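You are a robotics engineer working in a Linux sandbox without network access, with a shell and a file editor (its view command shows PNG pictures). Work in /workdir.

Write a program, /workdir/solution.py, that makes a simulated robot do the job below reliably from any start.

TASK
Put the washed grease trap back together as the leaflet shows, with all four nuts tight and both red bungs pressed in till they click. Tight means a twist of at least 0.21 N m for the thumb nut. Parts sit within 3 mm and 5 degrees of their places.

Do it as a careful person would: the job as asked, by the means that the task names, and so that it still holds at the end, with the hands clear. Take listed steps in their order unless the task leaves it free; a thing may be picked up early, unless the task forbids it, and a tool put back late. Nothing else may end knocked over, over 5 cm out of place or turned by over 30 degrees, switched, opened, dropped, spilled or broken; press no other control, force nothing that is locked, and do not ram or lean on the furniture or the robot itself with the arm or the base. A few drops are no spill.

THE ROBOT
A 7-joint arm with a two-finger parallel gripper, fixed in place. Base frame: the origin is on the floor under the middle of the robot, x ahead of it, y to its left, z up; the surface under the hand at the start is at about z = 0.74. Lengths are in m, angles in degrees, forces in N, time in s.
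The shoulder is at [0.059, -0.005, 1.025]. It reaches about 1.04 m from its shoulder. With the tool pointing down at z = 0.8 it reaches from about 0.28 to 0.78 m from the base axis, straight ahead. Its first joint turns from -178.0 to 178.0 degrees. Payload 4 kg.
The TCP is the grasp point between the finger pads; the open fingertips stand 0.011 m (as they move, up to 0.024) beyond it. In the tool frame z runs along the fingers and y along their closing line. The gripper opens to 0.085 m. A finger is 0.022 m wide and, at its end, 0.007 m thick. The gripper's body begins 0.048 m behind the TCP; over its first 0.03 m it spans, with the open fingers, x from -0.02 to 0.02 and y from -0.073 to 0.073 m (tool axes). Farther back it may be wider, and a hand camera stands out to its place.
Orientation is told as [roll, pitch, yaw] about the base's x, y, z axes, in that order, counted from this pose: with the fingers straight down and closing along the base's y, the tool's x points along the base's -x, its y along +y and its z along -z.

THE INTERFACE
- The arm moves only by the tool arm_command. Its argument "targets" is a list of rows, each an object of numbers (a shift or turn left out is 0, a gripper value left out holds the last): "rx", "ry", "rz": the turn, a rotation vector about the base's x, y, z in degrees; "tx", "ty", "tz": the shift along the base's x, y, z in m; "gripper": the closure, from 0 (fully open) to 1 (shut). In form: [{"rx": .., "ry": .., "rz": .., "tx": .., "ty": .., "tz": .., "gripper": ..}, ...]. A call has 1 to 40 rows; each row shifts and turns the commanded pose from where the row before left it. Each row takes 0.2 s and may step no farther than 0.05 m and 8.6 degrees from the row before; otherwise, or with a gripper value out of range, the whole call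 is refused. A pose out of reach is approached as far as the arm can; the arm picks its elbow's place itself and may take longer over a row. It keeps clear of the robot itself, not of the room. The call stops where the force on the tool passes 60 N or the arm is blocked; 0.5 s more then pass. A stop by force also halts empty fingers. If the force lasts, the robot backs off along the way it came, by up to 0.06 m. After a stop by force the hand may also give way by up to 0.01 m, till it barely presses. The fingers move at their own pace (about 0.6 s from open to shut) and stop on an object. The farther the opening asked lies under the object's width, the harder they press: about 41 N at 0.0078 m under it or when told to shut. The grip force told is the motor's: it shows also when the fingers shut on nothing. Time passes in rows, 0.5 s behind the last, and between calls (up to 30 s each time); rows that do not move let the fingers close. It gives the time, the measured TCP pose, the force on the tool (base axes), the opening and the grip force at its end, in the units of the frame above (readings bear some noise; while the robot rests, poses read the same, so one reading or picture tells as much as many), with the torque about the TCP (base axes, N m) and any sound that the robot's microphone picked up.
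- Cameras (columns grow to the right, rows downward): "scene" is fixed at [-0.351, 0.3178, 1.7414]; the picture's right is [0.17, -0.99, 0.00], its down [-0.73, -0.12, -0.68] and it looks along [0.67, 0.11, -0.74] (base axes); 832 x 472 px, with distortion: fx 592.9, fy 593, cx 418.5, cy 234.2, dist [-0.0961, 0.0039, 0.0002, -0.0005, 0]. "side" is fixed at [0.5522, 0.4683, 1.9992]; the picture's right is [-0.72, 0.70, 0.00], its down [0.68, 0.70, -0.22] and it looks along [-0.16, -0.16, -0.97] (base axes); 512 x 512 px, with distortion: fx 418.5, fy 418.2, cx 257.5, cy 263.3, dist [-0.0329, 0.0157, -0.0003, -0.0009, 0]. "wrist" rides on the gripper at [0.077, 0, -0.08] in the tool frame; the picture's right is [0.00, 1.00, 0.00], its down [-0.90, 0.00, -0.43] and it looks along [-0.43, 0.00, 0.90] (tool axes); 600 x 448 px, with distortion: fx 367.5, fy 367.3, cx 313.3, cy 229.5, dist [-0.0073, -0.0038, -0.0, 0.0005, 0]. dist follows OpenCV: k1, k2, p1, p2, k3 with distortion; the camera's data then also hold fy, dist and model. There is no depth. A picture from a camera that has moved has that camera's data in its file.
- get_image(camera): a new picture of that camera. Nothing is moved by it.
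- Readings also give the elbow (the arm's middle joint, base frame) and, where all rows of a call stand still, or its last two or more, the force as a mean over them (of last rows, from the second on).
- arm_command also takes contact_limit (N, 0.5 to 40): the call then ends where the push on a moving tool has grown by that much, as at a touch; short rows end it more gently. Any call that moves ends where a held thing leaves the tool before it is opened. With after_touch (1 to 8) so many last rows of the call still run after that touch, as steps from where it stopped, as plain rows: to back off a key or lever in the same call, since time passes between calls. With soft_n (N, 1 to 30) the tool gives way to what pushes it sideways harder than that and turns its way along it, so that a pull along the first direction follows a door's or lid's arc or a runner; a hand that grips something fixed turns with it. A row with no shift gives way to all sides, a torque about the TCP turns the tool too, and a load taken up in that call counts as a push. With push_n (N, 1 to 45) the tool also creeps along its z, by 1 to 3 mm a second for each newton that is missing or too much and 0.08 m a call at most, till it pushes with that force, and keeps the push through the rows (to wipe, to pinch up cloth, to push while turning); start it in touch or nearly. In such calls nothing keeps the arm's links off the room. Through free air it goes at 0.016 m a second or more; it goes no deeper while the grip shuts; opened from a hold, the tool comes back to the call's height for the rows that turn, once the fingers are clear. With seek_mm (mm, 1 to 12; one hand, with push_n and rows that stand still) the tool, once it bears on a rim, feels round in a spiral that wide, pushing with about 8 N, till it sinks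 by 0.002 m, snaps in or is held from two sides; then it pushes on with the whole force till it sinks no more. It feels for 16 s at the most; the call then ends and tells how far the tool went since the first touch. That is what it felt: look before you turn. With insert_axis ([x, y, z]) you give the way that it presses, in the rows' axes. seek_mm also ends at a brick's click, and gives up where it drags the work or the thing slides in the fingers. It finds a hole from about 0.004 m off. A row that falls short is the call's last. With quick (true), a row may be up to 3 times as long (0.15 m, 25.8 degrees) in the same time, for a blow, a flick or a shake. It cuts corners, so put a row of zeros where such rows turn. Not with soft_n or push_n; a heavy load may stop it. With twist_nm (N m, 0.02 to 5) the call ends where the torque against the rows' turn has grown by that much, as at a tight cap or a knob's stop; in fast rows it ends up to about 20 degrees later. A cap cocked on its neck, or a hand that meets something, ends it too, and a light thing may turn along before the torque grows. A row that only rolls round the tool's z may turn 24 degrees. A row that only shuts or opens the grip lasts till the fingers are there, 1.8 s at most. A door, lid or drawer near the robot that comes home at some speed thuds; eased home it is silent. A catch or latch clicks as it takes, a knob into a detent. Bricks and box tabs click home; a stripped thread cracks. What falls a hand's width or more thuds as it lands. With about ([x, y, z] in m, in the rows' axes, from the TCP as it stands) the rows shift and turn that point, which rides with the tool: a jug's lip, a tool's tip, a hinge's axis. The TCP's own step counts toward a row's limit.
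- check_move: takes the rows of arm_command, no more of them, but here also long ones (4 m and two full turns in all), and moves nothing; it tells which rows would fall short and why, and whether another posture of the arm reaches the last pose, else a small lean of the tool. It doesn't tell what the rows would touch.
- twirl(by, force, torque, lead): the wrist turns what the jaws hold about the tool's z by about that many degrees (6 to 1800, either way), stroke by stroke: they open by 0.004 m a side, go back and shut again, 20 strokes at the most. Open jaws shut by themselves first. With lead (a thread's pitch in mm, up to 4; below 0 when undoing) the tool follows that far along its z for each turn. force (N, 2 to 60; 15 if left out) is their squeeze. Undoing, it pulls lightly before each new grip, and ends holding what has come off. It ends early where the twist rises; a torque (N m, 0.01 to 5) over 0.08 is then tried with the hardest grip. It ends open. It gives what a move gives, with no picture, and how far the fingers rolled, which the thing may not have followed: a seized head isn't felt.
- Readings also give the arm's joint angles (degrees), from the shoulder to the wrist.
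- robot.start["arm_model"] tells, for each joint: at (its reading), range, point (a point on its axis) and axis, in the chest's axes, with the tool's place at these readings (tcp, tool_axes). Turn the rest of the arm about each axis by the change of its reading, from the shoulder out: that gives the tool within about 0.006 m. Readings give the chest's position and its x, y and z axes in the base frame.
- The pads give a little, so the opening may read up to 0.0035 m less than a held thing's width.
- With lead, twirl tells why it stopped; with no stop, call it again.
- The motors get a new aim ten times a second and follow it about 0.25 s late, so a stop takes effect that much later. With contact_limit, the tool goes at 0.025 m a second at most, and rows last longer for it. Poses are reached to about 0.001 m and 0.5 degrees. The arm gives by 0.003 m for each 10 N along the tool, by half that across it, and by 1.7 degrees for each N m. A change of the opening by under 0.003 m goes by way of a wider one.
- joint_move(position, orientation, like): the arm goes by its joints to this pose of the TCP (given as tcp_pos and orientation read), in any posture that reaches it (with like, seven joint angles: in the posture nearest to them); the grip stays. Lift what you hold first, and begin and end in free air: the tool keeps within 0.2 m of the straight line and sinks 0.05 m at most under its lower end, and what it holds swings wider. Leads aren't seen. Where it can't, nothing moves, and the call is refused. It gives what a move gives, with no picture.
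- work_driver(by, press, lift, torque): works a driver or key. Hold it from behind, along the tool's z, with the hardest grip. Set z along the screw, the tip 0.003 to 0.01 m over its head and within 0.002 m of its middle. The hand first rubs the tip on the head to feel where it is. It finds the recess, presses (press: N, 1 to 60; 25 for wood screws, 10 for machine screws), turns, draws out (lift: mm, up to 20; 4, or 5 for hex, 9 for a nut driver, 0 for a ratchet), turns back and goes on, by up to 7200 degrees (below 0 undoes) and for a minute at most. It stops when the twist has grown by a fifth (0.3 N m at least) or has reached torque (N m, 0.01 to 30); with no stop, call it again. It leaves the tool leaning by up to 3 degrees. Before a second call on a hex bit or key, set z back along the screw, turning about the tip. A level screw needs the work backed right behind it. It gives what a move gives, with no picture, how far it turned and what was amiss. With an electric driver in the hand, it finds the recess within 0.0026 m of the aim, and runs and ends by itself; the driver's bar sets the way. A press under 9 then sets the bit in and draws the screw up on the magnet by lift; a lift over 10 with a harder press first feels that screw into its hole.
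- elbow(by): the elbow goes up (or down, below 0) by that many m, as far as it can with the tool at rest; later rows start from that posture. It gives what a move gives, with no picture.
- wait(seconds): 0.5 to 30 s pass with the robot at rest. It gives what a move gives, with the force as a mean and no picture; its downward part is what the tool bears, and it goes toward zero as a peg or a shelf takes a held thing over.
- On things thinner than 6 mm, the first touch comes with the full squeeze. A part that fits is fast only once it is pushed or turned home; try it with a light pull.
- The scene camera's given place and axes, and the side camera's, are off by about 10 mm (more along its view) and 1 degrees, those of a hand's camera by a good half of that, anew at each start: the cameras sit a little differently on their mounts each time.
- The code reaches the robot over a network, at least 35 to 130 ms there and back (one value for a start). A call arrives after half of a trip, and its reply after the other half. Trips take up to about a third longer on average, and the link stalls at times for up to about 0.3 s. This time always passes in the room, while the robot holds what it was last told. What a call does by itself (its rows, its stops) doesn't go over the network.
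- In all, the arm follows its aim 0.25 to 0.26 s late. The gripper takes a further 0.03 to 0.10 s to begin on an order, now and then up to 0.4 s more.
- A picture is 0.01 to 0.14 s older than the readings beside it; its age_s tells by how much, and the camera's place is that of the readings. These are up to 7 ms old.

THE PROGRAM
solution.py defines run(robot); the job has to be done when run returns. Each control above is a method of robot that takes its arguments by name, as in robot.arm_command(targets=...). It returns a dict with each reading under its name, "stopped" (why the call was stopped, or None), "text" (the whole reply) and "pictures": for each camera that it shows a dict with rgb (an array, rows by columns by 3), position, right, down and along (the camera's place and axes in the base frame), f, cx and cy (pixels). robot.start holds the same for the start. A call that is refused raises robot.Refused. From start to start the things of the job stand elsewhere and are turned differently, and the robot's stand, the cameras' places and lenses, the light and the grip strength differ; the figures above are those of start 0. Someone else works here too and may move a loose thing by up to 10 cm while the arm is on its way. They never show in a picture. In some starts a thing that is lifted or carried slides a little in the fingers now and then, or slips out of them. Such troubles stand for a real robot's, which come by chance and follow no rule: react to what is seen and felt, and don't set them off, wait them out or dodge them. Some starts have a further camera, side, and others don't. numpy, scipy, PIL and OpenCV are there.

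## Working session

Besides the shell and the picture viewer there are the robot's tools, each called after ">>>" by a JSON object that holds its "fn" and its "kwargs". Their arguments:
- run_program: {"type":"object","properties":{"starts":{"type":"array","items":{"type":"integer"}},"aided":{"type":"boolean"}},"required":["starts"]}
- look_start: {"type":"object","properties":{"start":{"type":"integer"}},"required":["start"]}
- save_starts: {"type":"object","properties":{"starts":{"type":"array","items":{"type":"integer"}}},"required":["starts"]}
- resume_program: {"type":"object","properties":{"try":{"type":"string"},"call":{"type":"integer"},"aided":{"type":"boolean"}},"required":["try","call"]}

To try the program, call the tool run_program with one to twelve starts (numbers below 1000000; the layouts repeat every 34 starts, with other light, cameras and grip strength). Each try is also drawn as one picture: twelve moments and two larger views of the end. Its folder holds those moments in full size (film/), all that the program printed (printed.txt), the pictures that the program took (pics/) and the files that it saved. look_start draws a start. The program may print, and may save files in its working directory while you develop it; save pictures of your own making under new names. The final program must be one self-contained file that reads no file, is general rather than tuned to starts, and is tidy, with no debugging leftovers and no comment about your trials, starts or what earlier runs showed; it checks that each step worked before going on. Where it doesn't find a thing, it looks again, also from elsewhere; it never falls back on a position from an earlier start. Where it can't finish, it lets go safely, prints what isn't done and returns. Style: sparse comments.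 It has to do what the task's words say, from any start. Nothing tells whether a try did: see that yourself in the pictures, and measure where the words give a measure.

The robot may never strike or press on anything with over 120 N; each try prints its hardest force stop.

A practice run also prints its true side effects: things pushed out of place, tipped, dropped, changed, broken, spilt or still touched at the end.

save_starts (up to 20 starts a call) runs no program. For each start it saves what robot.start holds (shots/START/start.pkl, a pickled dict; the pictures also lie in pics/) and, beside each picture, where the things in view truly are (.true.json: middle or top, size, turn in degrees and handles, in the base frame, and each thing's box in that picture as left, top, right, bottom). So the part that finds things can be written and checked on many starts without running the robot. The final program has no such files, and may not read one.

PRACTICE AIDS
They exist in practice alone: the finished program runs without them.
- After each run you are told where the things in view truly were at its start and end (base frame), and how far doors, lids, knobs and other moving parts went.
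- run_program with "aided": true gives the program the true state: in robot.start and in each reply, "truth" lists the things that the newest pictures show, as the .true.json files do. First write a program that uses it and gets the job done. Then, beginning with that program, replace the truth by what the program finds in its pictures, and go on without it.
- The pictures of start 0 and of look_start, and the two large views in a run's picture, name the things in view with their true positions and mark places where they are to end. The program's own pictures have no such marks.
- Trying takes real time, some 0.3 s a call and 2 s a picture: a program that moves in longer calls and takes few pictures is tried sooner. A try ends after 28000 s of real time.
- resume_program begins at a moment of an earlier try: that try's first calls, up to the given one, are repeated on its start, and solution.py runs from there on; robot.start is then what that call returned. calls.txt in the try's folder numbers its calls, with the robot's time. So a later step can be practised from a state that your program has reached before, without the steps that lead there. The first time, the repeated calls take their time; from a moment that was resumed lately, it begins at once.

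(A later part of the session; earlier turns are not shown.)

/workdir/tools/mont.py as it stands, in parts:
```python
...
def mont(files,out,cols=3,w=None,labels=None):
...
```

```bash
cd /workdir; ls; cat src/a_core.py; ls runs | head -50
```

```text
pics
runs
shots
solution.py
src
start0
tools
v
"""Reassembles the grease trap in the leaflet's order, guided by the hand camera and by touch."""
import itertools

import cv2
import numpy as np
from scipy.spatial.transform import Rotation

MM = 0.001
X, Y, Z = np.eye(3)
TABLE = 0.74
FINGERS_DOWN = np.diag([-1.0, 1.0, -1.0, 1.0])


class Failed(Exception):
    """A step did not work out."""


# ---------------------------------------------------------------- poses (4 x 4, metres, degrees)

def shift(offset):
    pose = np.eye(4)
    pose[:3, 3] = offset
    return pose


def turn(vector):
    pose = np.eye(4)
    pose[:3, :3] = cv2.Rodrigues(np.radians(np.asarray(vector, float)))[0]
    return pose


def stand(x, y, z, yaw=0.0):
    return shift((x, y, z)) @ turn(Z * yaw)


def swing(point, vector):
    return shift(point) @ turn(vector) @ shift(-np.asarray(point))


def inverse(pose):
    back = np.eye(4)
    back[:3, :3] = pose[:3, :3].T
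    back[:3, 3] = -pose[:3, 3] @ pose[:3, :3]
    return back


def apply(pose, points):
    return np.asarray(points) @ pose[:3, :3].T + pose[:3, 3]


def turn_between(a, b):
    return Rotation.from_matrix(b[:3, :3] @ a[:3, :3].T).as_rotvec(degrees=True)


def heading(vector):
    return np.degrees(np.arctan2(vector[1], vector[0]))


def slant(pose):
    return np.degrees(np.arccos(np.clip(pose[2, 2], -1, 1)))


def wrap(angle, period=360):
    return (angle + period / 2) % period - period / 2


def norm(vectors):
    return np.linalg.norm(vectors, axis=-1)


def unit(vectors):
    return vectors / (norm(vectors)[..., None] + 1e-12)


def tool_axes(yaw, tilt=0.0, roll=0.0):
    """Tool orientation whose camera looks toward yaw; a negative tilt raises the camera."""
    return turn(Z * yaw) @ turn(X * roll) @ turn(-Y * tilt) @ FINGERS_DOWN


003_start6
004_start1
005_start1
006_start1
007_start1
008_start1
009_start1
010_start1
011_start0
011_start11
011_start13
011_start18
011_start2
011_start22
011_start24
011_start26
011_start29
011_start4
011_start5
011_start8
```

```bash
cd /workdir; cat solution.py; cat tools/meas.py; cat tools/tab.py; cat tools/mont.py; cat tools/base1.py
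```

```text
import numpy as np, pickle, cv2
from scipy.spatial.transform import Rotation as Rot
R0=np.diag([-1.,1.,-1.]);Z=np.array([0,0,1.])
def rot_of(o): return Rot.from_euler('xyz',o,degrees=True).as_matrix()@R0
def ori_of(R): return Rot.from_matrix(R@R0).as_euler('xyz',degrees=True)
def Ryp(yaw,tilt=0): return Rot.from_euler('ZY',[yaw,-tilt],degrees=True).as_matrix()@R0
class A:
    def __init__(s,robot): s.r=robot; s.last=robot.start; s.pics=[]; s.last=robot.wait(seconds=.5); s.aR=s.R
    @property
    def p(s): return np.array(s.last['tcp_pos'])
    @property
    def R(s): return rot_of(s.last['orientation'])
    def sh(s,tag,r):
        s.last=r; known=['t:','tcp_pos','orientation','wrist_force','torque','finger_gap','grip_force','joint','elbow','chest','mean force','stops so far']
        print(tag,r['t'],r['tcp_pos'],r['orientation'],'F',r.get('mean force',r['wrist_force']),r['torque'],'g',r['finger_gap'],r['grip_force'],[l[:200].replace('the force on the tool changed by as much as was asked','touch').replace("; the commanded pose now lies on the row's line, as far along as the tool got",'') for l in r['text'].split('\n') if not any(l.startswith(k) for k in known)]); return r
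    def cmd(s,rows,tag='cmd',**k): return s.sh(tag,s.r.arm_command(targets=rows,**k))
    def go(s,p=None,R=None,g=None,step=0.045,rest=0,**k):
        d=np.zeros(3) if p is None else np.array(p)-s.p
        w=np.zeros(3) if R is None else Rot.from_matrix(R@s.aR.T).as_rotvec(degrees=True)
        if R is not None: s.aR=R
        n=int(max(1,np.ceil(np.linalg.norm(d)/step),np.ceil(np.linalg.norm(w)/8)))
        row=dict(zip(['tx','ty','tz','rx','ry','rz'],map(float,np.r_[d,w]/n)))
        if g is not None: row['gripper']=1-g/.085
        return s.cmd([row]*n+[{}]*rest,'go %s'%(None if p is None else np.round(p,4)),**k)
    def grip(s,g): return s.cmd([{'gripper':1-g/.085}],'grip %g'%g)
    def pic(s,tag='',cam='wrist'):
        r=s.r.get_image(camera=cam); p=dict(r['pictures'][cam]); p['tcp']=s.last['tcp_pos']; p['ori']=s.last['orientation']; p['gap']=s.last['finger_gap'];p['tag']=tag
        s.pics.append(p); pickle.dump(s.pics,open('views.pkl','wb')); return r
    def pick(s,name,p,R,op,cl=0,H=1.0):
        print('==',name); p=np.array(p)
        s.go([*p[:2],H],R,g=op); s.go(p+Z*.035,rest=1); s.go(p+Z*.008,rest=1,contact_limit=6); s.go(p,rest=1,contact_limit=6); s.grip(cl); s.go(p+Z*.03,step=.01); s.go([*p[:2],H],rest=3); s.pic(name)
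    def over(s,p,R,h,H=1.0):
        p=np.array(p); s.go([*p[:2],H],R); s.go(p+Z*(h+.008),rest=1); s.go(p+Z*(h+.004),rest=1); s.go(p+Z*h,rest=2); s.pic('over')
    def leave(s,g,H=1.0): s.grip(g); s.go([*s.p[:2],H],rest=2); s.pic('left')
TY=66.9
def T(x,y,z):
    c,s=np.cos(np.radians(TY)),np.sin(np.radians(TY)); return np.array([.56218+c*x-s*y,.00106+s*x+c*y,z])
def run(robot):
    a=A(robot)
    pts=[]
    for c,p in robot.start['pictures'].items():
        if c!='scene': continue
        im=p['rgb'].astype(float)+4
        m=(im[...,1]/np.maximum(im[...,0],im[...,2])>1.15)&(im[...,1]>45)
        v,u=np.nonzero(cv2.erode(m.astype(np.uint8),np.ones((3,3))))
        r=np.outer((u-p['cx'])/p['f'],p['right'])+np.outer((v-p['cy'])/p['f'],p['down'])+p['along']
        q=p['position']+r*((.744-p['position'][2])/r[:,2:]); pts.append(q[np.hypot(q[:,0],q[:,1])<1.1])
    q=np.vstack(pts); az=np.degrees(np.arctan2(q[:,1],q[:,0]-.06)); az0=np.mean(np.percentile(az,[3,97]))
    cur=np.degrees(np.arctan2(a.p[1],a.p[0]-.06)); j7=a.last['joint angles'][6]
    st=dict(yaw=cur+180+j7); st['yaw']=360*round(st['yaw']/360)
    def go(p,yaw,t=0):
        p0=a.p;y0=st['yaw'];n=int(abs(yaw-y0)//150)+1
        for i in range(1,n+1): a.go(p0+(np.array(p)-p0)*i/n,Ryp(y0+(yaw-y0)*i/n,t),rest=3*(i==n))
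        st['yaw']=yaw
    seq=[(-30,60),(0,60),(30,60),(30,300),(0,300),(-30,300)]
    if j7>0: seq=seq[::-1]
    for d,psi in seq:
        z=np.radians(az0+d); go([.06+.42*np.cos(z),.42*np.sin(z),1.19],az0+d+psi); r=a.pic('survey'); a.pics[-1]['truth']=r['truth']
    t=[t for v in a.pics for t in v['truth'] if 'tank' in t['name']][0]; c=np.array(t['centre']);c[2]=.857
    az=np.degrees(np.arctan2(c[1],c[0]-.06))
    for psi,tl in [(320,10),(215,-40),(180,-45),(145,-40),(40,10)][::-1 if j7>0 else 1]:
        for k in range(8):
            tt=tl+np.sign(tl)*4*k;R=Ryp(az+psi,tt);p=c-R@np.array([-0.36,0,0.933])*.33-R@np.array([.077,0,-.081])
            if np.linalg.norm(p-.31*R[:,2]-[.06,0,1.025])<.71: break
        p[2]=max(p[2],1.03)
        go(p,az+psi,tt); r=a.pic('cal'); a.pics[-1]['truth']=r['truth']
    pickle.dump(a.pics,open('views.pkl','wb'))
    print('.'*2600)
import numpy as np,cv2,pickle,sys
from scipy.spatial.transform import Rotation as Rot
from scipy.optimize import least_squares
from scipy.ndimage import map_coordinates
sys.path.insert(0,'/workdir/tools');from mont import mont
def cam(v,he):
    R=np.c_[v['right'],v['down'],v['along']]; u,_,w=np.linalg.svd(R); R=u@w
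    return v['position']+R@he[:3], R@Rot.from_rotvec(he[3:6]).as_matrix()
def proj(v,he,P):
    c,R=cam(v,he); q=(P-c)@R; x,y=q[:,0]/q[:,2],q[:,1]/q[:,2]
    k1,k2,p1,p2,k3=v['dist']; 
    df,dx,dy,dk=he[6:10] if len(he)>6 else (0,0,0,0)
    r=x*x+y*y; g=1+r*(k1+dk+r*k2)
    return np.c_[(v['f']+df)*(x*g+2*p1*x*y+p2*(r+2*x*x))+v['cx']+dx,(v['fy']+df)*(y*g+p1*(r+2*y*y)+2*p2*x*y)+v['cy']+dy]
def seg(a,b,n=20,m=0.06):
    a,b=np.array(a,float),np.array(b,float);t=np.linspace(m,1-m,n)[:,None]
    return a+t*(b-a),np.tile((b-a)/np.linalg.norm(b-a),(n,1))
def circ(x,y,z,r,n=32,a0=0,a1=2*np.pi):
    t=a0+(np.arange(n)+.5)*(a1-a0)/n
    return np.c_[x+r*np.cos(t),y+r*np.sin(t),z+0*t],np.c_[-np.sin(t),np.cos(t),0*t]
def rect(a,b,z,n=20,m=.06): return [seg((a,-b,z),(a,b,z),n,m),seg((a,b,z),(-a,b,z),n,m),seg((-a,b,z),(-a,-b,z),n,m),seg((-a,-b,z),(a,-b,z),n,m)]
def rod(a,b,r,c,n=6,m=.1):
    a,b=np.array(a,float),np.array(b,float);s=np.cross(b-a,c-a);s/=np.linalg.norm(s)
    return [seg(a+s*r,b+s*r,n,m),seg(b-s*r,a-s*r,n,m)]
FM=np.zeros((448,600),np.uint8)
cv2.fillPoly(FM,[np.array([(155,300),(198,300),(198,365),(155,448),(0,448),(0,420),(70,395),(100,335)]),np.array([(447,300),(492,300),(545,335),(600,400),(600,448),(495,448),(447,365)])],1)
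def solve(V,model,d0,free,he,freehe=0,ks=(8,5,3,2,2),out=None,zoom=None):
    d=dict(d0);he=np.array(he,float)
    def world(d,v,he):
        R=Rot.from_euler('xyz',[d.get('rx',0),d.get('ry',0),d.get('yaw',0)]).as_matrix();t=np.array([d['x'],d['y'],d['z']])
        L=model(d,(cam(v,he)[0]-t)@R)
        return np.vstack([l[0] for l in L])@R.T+t,np.vstack([l[1] for l in L])@R.T,np.concatenate([np.full(len(l[0]),l[2] if len(l)>2 else True) for l in L])
    for k in ks:
        M=[]
        for v in V:
            P,T,vis=world(d,v,he);u=proj(v,he,P);t=proj(v,he,P+T*1e-4)-u;t/=np.linalg.norm(t,axis=1)[:,None];n=np.c_[-t[:,1],t[:,0]]
            s=np.arange(-k-1,k+1.01,.25);im=v['rgb'].astype(np.float32)
            pr=0
            for o in (-1,0,1):
                q=u[:,None]+n[:,None]*s[None,:,None]+t[:,None]*o
                pr=pr+cv2.remap(im,q[...,0].astype(np.float32),q[...,1].astype(np.float32),cv2.INTER_CUBIC)/3
            g=np.linalg.norm(pr[:,4:]-pr[:,:-4],axis=2);ss=s[2:-2]
            pk=(g[:,1:-1]>g[:,:-2])&(g[:,1:-1]>=g[:,2:]);sc=np.where(pk,g[:,1:-1]*np.exp(-.5*(ss[1:-1]/k)**2),0);i=sc.argmax(1)+1;j=np.arange(len(i))
            a,b,c=g[j,i-1],g[j,i],g[j,i+1];off=ss[i]+.25*.5*(a-c)/(a-2*b+c-1e-9)
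            ok=vis&(sc.max(1)>4)&(u[:,0]>5)&(u[:,0]<594)&(u[:,1]>5)&(u[:,1]<442)
            ok[ok]&=FM[u[ok,1].astype(int),u[ok,0].astype(int)]==0
            M.append((ok,u+n*off[:,None],n))
        def un(x):
            e=dict(d);e.update(zip(free,x));h=he.copy();h[:freehe]=x[len(free):];return e,h
        def res(x,split=False):
            e,h=un(x);r=[((proj(v,h,world(e,v,h)[0])-m)*n).sum(1)[ok] for v,(ok,m,n) in zip(V,M)]
            return r if split else np.concatenate(r)
        x0=np.r_[[d[f] for f in free],he[:freehe]]
        r=least_squares(res,x0,loss='cauchy',f_scale=max(.3,k/6),x_scale='jac',max_nfev=25);d,he=un(r.x)
    print({f:round(float(np.degrees(d[f]) if f in('yaw','rx','ry') else d[f]*1000),2) for f in free},'med',[round(float(np.median(abs(q))),2) if len(q) else None for q in res(r.x,True)])
    if freehe: print('he',np.round(he[:3]*1000,2),np.round(np.degrees(he[3:6]),3),np.round(he[6:],4))
    if out:
        ims=[]
        for v,(ok,m,n) in zip(V,M):
            P,T,vis=world(d,v,he);u=proj(v,he,P)[vis];lo=np.maximum(u.min(0)-15,0).astype(int);hi=np.minimum(u.max(0)+15,(600,448)).astype(int);z=(zoom or 600)/max(hi-lo)
            im=cv2.resize(v['rgb'][lo[1]:hi[1],lo[0]:hi[0],::-1],None,fx=z,fy=z,interpolation=cv2.INTER_CUBIC)
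            for q in u: cv2.circle(im,tuple(np.round(((q-lo+.5)*z-.5)*16).astype(int)),16,(255,0,255),-1,cv2.LINE_AA,4)
            ims.append(im[::-1,::-1])
        mont(ims,out,min(3,len(ims)))
    return d,he
def arc(x,y,z,r,c,side,n=24):
    """side +1: near half, -1: far half, 0: all"""
    P,T=circ(x,y,z,r,n);N=np.c_[T[:,1],-T[:,0]];f=((c[:2]-P[:,:2])*N).sum(1)
    return P,T,(f*side>=0)
def edges_vis(a,b,z,c,sign,n=20,m=.06):
    return [l+(bool(ok)==(sign>0),) for l,ok in zip(rect(a,b,z,n,m),[c[0]<a,c[1]<b,c[0]>-a,c[1]>-b])]
import json,glob,pickle,numpy as np
def things(s):
    T={}
    for f in glob.glob(f'shots/{s}/pics/*.true.json'):
        for t in json.load(open(f))['things']:
            T[(t['name'],tuple(t['centre']))]=t
    return list(T.values())
if __name__=='__main__':
  names=set()
  for s in range(36):
    T=things(s); d=pickle.load(open(f'shots/{s}/start.pkl','rb'))
    def g(n):
        r=[t for t in T if n in t['name']]
        if not r: return '-'
        t=r[0]; return '%.2f,%.2f,%.3f y%d t%d'%(*t['centre'][:2],t['foot_top_z'][0],t['yaw'],t['tilt'])
    rs=[np.hypot(t['centre'][0]-.06,t['centre'][1]) for t in T]
    print(s,'tcp',np.round(d['tcp_pos'],2),d['orientation'][2],'sh%.2f'%d['chest position'][2],'|T',g('tank'),'|L',g(' lid'),'|B',g('basket'),'|bl',g('blue'),'r %.2f-%.2f'%(min(rs),max(rs)),'f%d'%d['pictures']['wrist']['f'],d['pictures']['wrist']['rgb'].shape[:2])
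    for t in T: names.add((t['name'],tuple(t['size']),tuple(k for k in t if k!='box')))
  for n in sorted(names): print(n)
import sys,cv2,numpy as np
def mont(files,out,cols=3,w=None,labels=None):
    ims=[cv2.imread(f) if isinstance(f,str) else f for f in files]
    if w: ims=[cv2.resize(i,(w,int(i.shape[0]*w/i.shape[1])),interpolation=cv2.INTER_AREA if w<i.shape[1] else cv2.INTER_CUBIC) for i in ims]
    H=max(i.shape[0] for i in ims);W=max(i.shape[1] for i in ims)
    rows=(len(ims)+cols-1)//cols
    o=np.zeros((rows*H,cols*W,3),np.uint8)
    for k,i in enumerate(ims):
        i=np.ascontiguousarray(i)
        if i.ndim==2: i=cv2.cvtColor(i,cv2.COLOR_GRAY2BGR)
        l=labels[k] if labels else (files[k][-32:] if isinstance(files[k],str) else '')
        cv2.putText(i,str(l),(3,12),0,0.4,(0,0,0),3);cv2.putText(i,str(l),(3,12),0,0.4,(0,255,255),1)
        o[k//cols*H:k//cols*H+i.shape[0],k%cols*W:k%cols*W+i.shape[1]]=i
    cv2.imwrite(out,o)
if __name__=='__main__':
    mont(sys.argv[4:],sys.argv[1],int(sys.argv[2]),int(sys.argv[3]) or None)
import numpy as np, pickle, cv2
from scipy.spatial.transform import Rotation as Rot
R0=np.diag([-1.,1.,-1.]);Z=np.array([0,0,1.])
def rot_of(o): return Rot.from_euler('xyz',o,degrees=True).as_matrix()@R0
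def ori_of(R): return Rot.from_matrix(R@R0).as_euler('xyz',degrees=True)
def Ryp(yaw,tilt=0): return Rot.from_euler('ZY',[yaw,-tilt],degrees=True).as_matrix()@R0
class A:
    def __init__(s,robot): s.r=robot; s.last=robot.start; s.pics=[]; s.last=robot.wait(seconds=.5); s.aR=s.R
    @property
    def p(s): return np.array(s.last['tcp_pos'])
    @property
    def R(s): return rot_of(s.last['orientation'])
    def sh(s,tag,r):
        s.last=r; known=['t:','tcp_pos','orientation','wrist_force','torque','finger_gap','grip_force','joint','elbow','chest','mean force','stops so far']
        print(tag,r['t'],r['tcp_pos'],r['orientation'],'F',r.get('mean force',r['wrist_force']),r['torque'],'g',r['finger_gap'],r['grip_force'],[l[:200].replace('the force on the tool changed by as much as was asked','touch').replace("; the commanded pose now lies on the row's line, as far along as the tool got",'') for l in r['text'].split('\n') if not any(l.startswith(k) for k in known)]); return r
    def cmd(s,rows,tag='cmd',**k): return s.sh(tag,s.r.arm_command(targets=rows,**k))
    def go(s,p=None,R=None,g=None,step=0.045,rest=0,**k):
        d=np.zeros(3) if p is None else np.array(p)-s.p
        w=np.zeros(3) if R is None else Rot.from_matrix(R@s.aR.T).as_rotvec(degrees=True)
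        if R is not None: s.aR=R
        n=int(max(1,np.ceil(np.linalg.norm(d)/step),np.ceil(np.linalg.norm(w)/8)))
        row=dict(zip(['tx','ty','tz','rx','ry','rz'],map(float,np.r_[d,w]/n)))
        if g is not None: row['gripper']=1-g/.085
        return s.cmd([row]*n+[{}]*rest,'go %s'%(None if p is None else np.round(p,4)),**k)
    def grip(s,g): return s.cmd([{'gripper':1-g/.085}],'grip %g'%g)
    def pic(s,tag='',cam='wrist'):
        r=s.r.get_image(camera=cam); p=dict(r['pictures'][cam]); p['tcp']=s.last['tcp_pos']; p['ori']=s.last['orientation']; p['gap']=s.last['finger_gap'];p['tag']=tag
        s.pics.append(p); pickle.dump(s.pics,open('views.pkl','wb')); return r
    def pick(s,name,p,R,op,cl=0,H=1.0):
        print('==',name); p=np.array(p)
        s.go([*p[:2],H],R,g=op); s.go(p+Z*.035,rest=1); s.go(p+Z*.008,rest=1,contact_limit=6); s.go(p,rest=1,contact_limit=6); s.grip(cl); s.go(p+Z*.03,step=.01); s.go([*p[:2],H],rest=3); s.pic(name)
    def over(s,p,R,h,H=1.0):
        p=np.array(p); s.go([*p[:2],H],R); s.go(p+Z*(h+.008),rest=1); s.go(p+Z*(h+.004),rest=1); s.go(p+Z*h,rest=2); s.pic('over')
    def leave(s,g,H=1.0): s.grip(g); s.go([*s.p[:2],H],rest=2); s.pic('left')
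TY=66.9
def T(x,y,z):
    c,s=np.cos(np.radians(TY)),np.sin(np.radians(TY)); return np.array([.56218+c*x-s*y,.00106+s*x+c*y,z])
```

```bash
cd /workdir; cat > /tmp/m.py <<'E'
import pickle,sys
sys.path.insert(0,'tools');from mont import mont
for s in (0,5):
    V=pickle.load(open(f'runs/011_start{s}/views.pkl','rb'))
    mont([v['rgb'][...,::-1] for v in V],f'v/s{s}.png',4,480,[v['tag'] for v in V])
print({k:(v if k not in('rgb','truth') else None) for k,v in V[0].items()}); print(V[0]['truth'][:3])
d=pickle.load(open('shots/0/start.pkl','rb')); print({k:v for k,v in d.items() if k not in('pictures','text')})
E
python3 /tmp/m.py
```

```text
{'position': array([0.4105, 0.1642, 1.2715]), 'right': array([ 0.7009,  0.7133, -0.0014]), 'down': array([ 0.6439, -0.6319,  0.4314]), 'along': array([ 0.3068, -0.3032, -0.9022]), 'f': 367.5, 'cx': 313.3, 'cy': 229.5, 'fy': 367.3, 'dist': array([-0.0073, -0.0038, -0.    ,  0.0005,  0.    ]), 'model': 'radial', 'age_s': 0.114, 'rgb': None, 'tcp': [0.4652, 0.1104, 1.1908], 'ori': [-0.1, 0.0, -44.5], 'gap': 0.0852, 'tag': 'survey', 'truth': None}
[{'name': 'grease trap tank', 'centre': [0.504, 0.47, 0.808], 'size': [0.312, 0.166, 0.136], 'yaw': -44.0, 'tilt': 0, 'foot_top_z': [0.74, 0.876]}, {'name': 'strainer basket', 'centre': [0.66, 0.15, 0.794], 'size': [0.071, 0.138, 0.1], 'yaw': -128.0, 'tilt': 0, 'foot_top_z': [0.744, 0.844]}, {'name': 'slotted black baffle', 'centre': [0.721, 0.251, 0.795], 'size': [0.004, 0.142, 0.102], 'yaw': 45.0, 'tilt': 0, 'foot_top_z': [0.744, 0.846]}]
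{'stopped': None, 't': 0.0, 'tcp_pos': [0.3924, 0.1444, 1.0246], 'orientation': [0.0, 0.0, 0.0], 'wrist_force': [0.3, -0.4, -0.4], 'torque': [-0.01, -0.02, -0.02], 'finger_gap': 0.0851, 'grip_force': 0.1, 'joint angles': [-14.9, 14.0, -47.4, 99.5, 10.9, 71.2, 144.9], 'elbow': [0.1521, -0.0352, 1.4345], 'chest position': [0.0, 0.0001, 1.0248], 'chest axes': [[1.0, -0.0002, 0.0], [0.0002, 1.0, 0.0], [0.0, 0.0, 1.0]], 'arm_model': {'at': [-14.95, 14.04, -47.4, 99.47, 10.87, 71.24, 144.86], 'range': [[-175.0, 175.0], [-126.0, 126.0], [-175.0, 175.0], [2.0, 145.0], [-175.0, 175.0], [-117.0, 117.0], [-175.0, 175.0]], 'point': [[0.06, 0.0, -0.1284], [0.0586, -0.0052, 0.0], [0.1063, -0.0245, 0.2041], [0.1523, -0.0323, 0.4093], [0.3105, 0.0865, 0.3434], [0.3924, 0.1444, 0.3093], [0.3923, 0.1445, 0.1419]], 'axis': [[0.0, 0.0, 1.0], [0.258, 0.9662, 0.0], [-0.2344, 0.0626, -0.9701], [-0.5153, 0.8382, 0.1786], [-0.7745, -0.5447, 0.3217], [-0.5753, 0.818, 0.0001], [0.0001, -0.0001, 1.0]], 'slides': [False, False, False, False, False, False, False], 'tcp': [0.3923, 0.1446, -0.0002], 'tool_axes': [[-1.0, 0.0003, 0.0001], [0.0003, 1.0, 0.0001], [-0.0001, 0.0001, -1.0]]}}
```

View /workdir/v/s0.png

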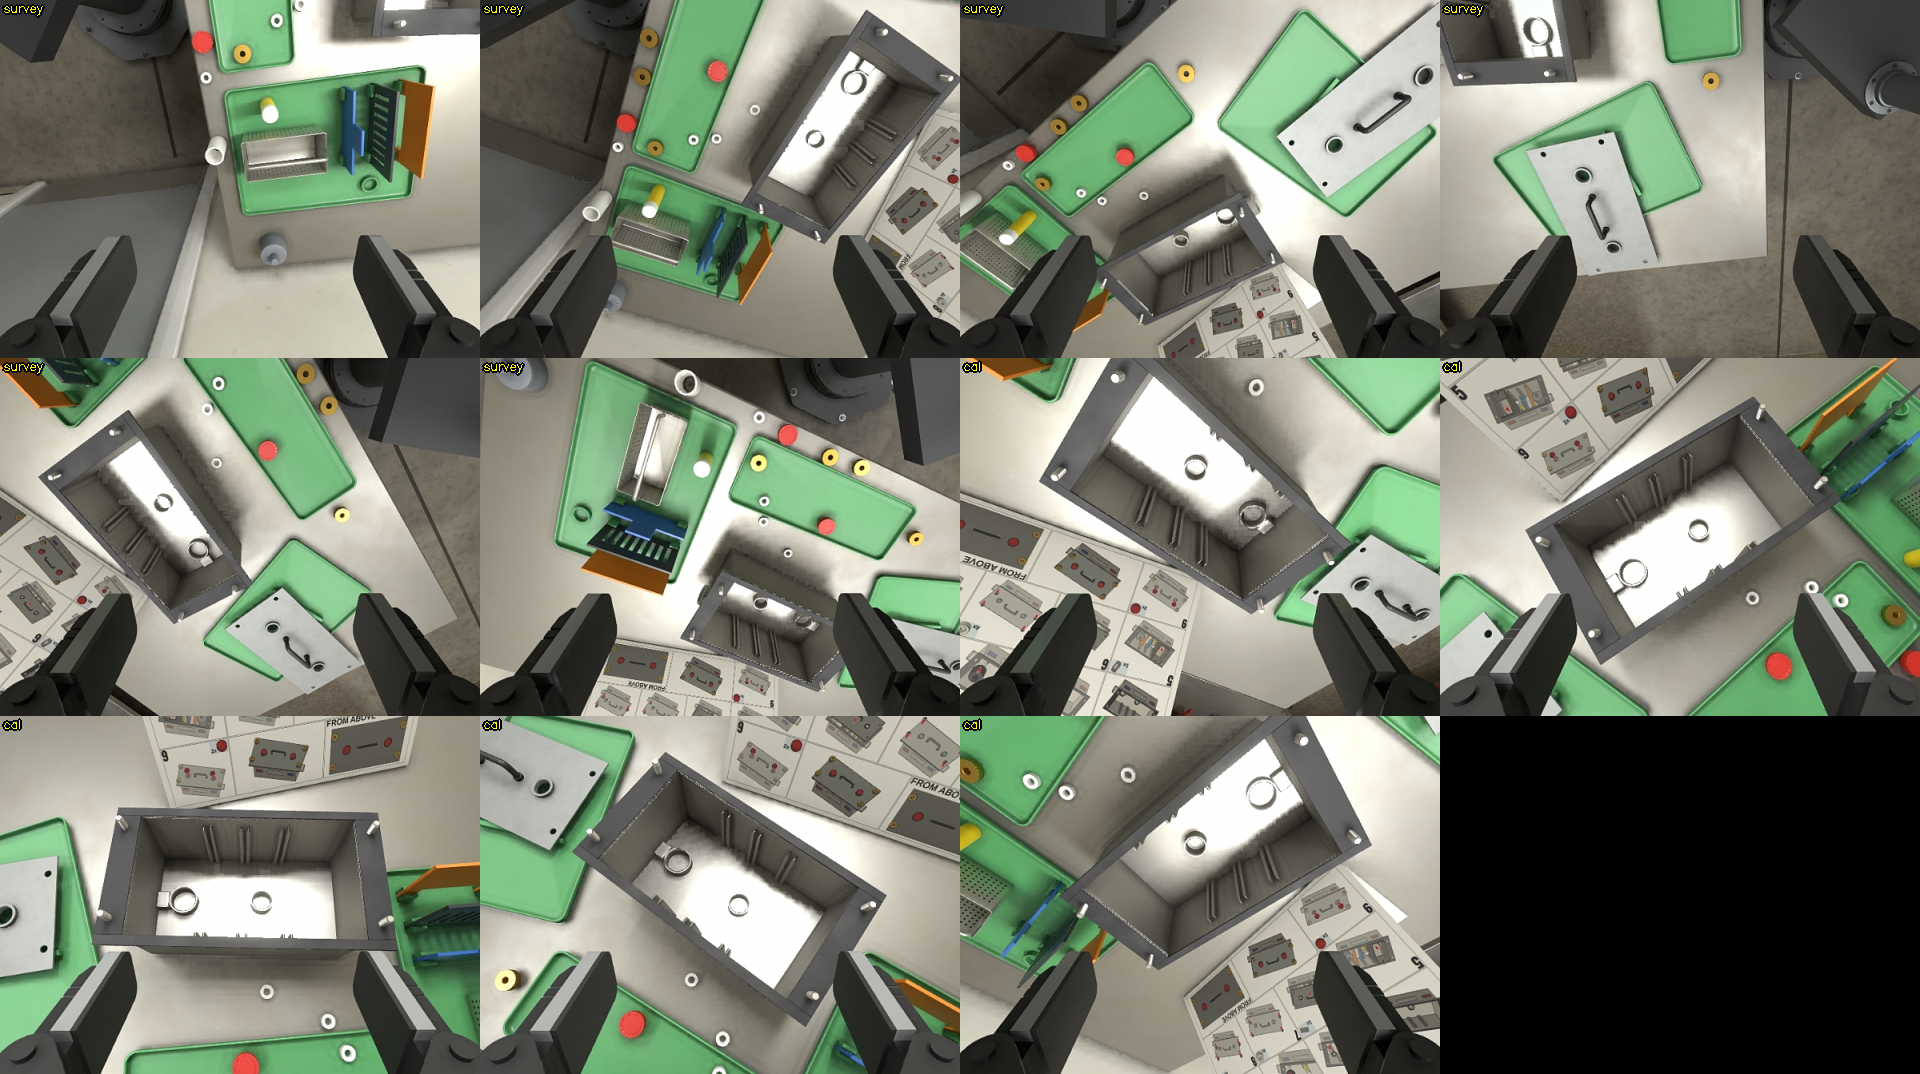

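View /workdir/v/s5.png

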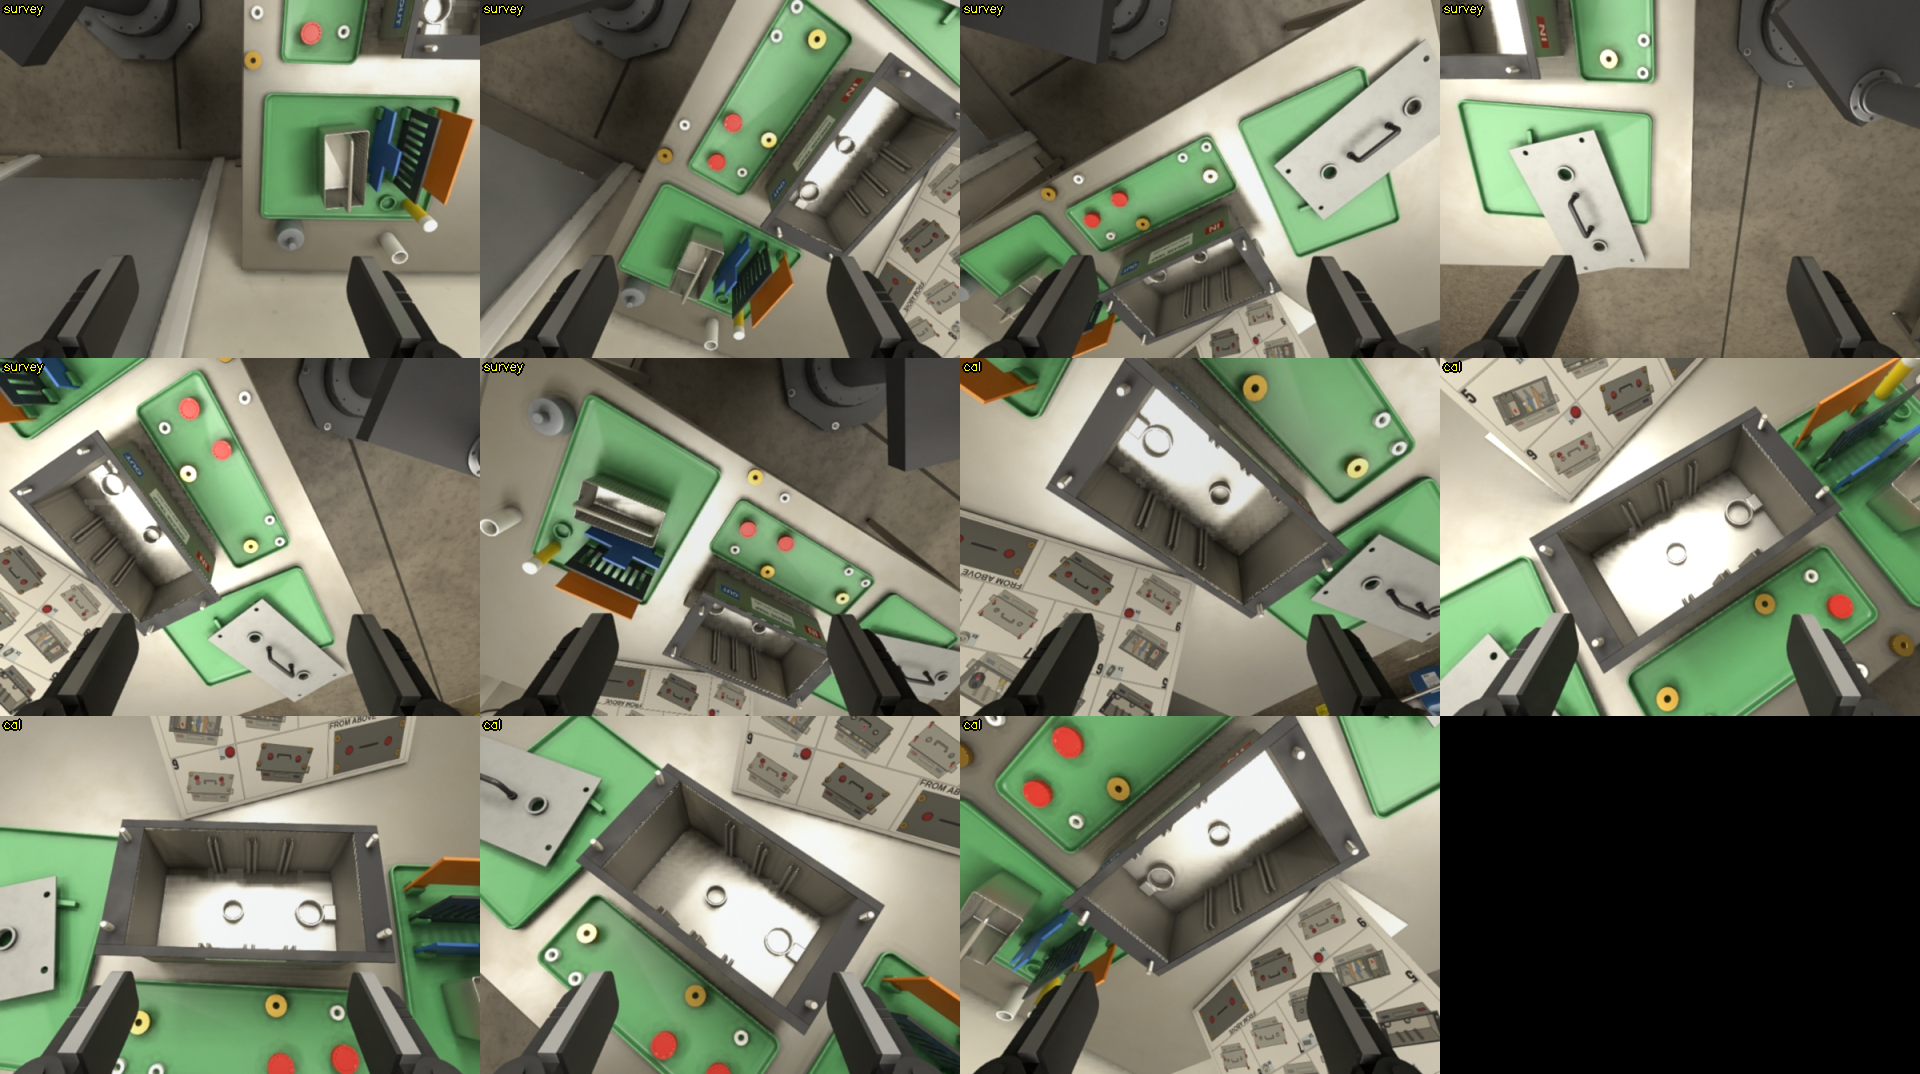

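```bash
cd /workdir; cat > /tmp/m.py <<'E'
import pickle,sys
sys.path.insert(0,'tools');from mont import mont
L=[];N=[]
for s in (2,4,8,11,13,18,22,24,26,29):
    V=pickle.load(open(f'runs/011_start{s}/views.pkl','rb'))
    S=V[:6]
    if S[0]['ori'][2]-S[5]['ori'][2]<0: S=S[::-1]
    for i in (0,1,3): L.append(S[i]['rgb'][...,::-1]);N.append(f'{s}:{i}')
mont(L,'v/s.png',6,330,N)
E
python3 /tmp/m.py; ls start0/pics shots/3/pics
```

```text
shots/3/pics:
000_scene.json
000_scene.png
000_scene.true.json
000_side.json
000_side.png
000_side.true.json
000_wrist.json
000_wrist.png
000_wrist.true.json

start0/pics:
000_scene.json
000_scene.png
000_side.json
000_side.png
000_wrist.json
000_wrist.png
```

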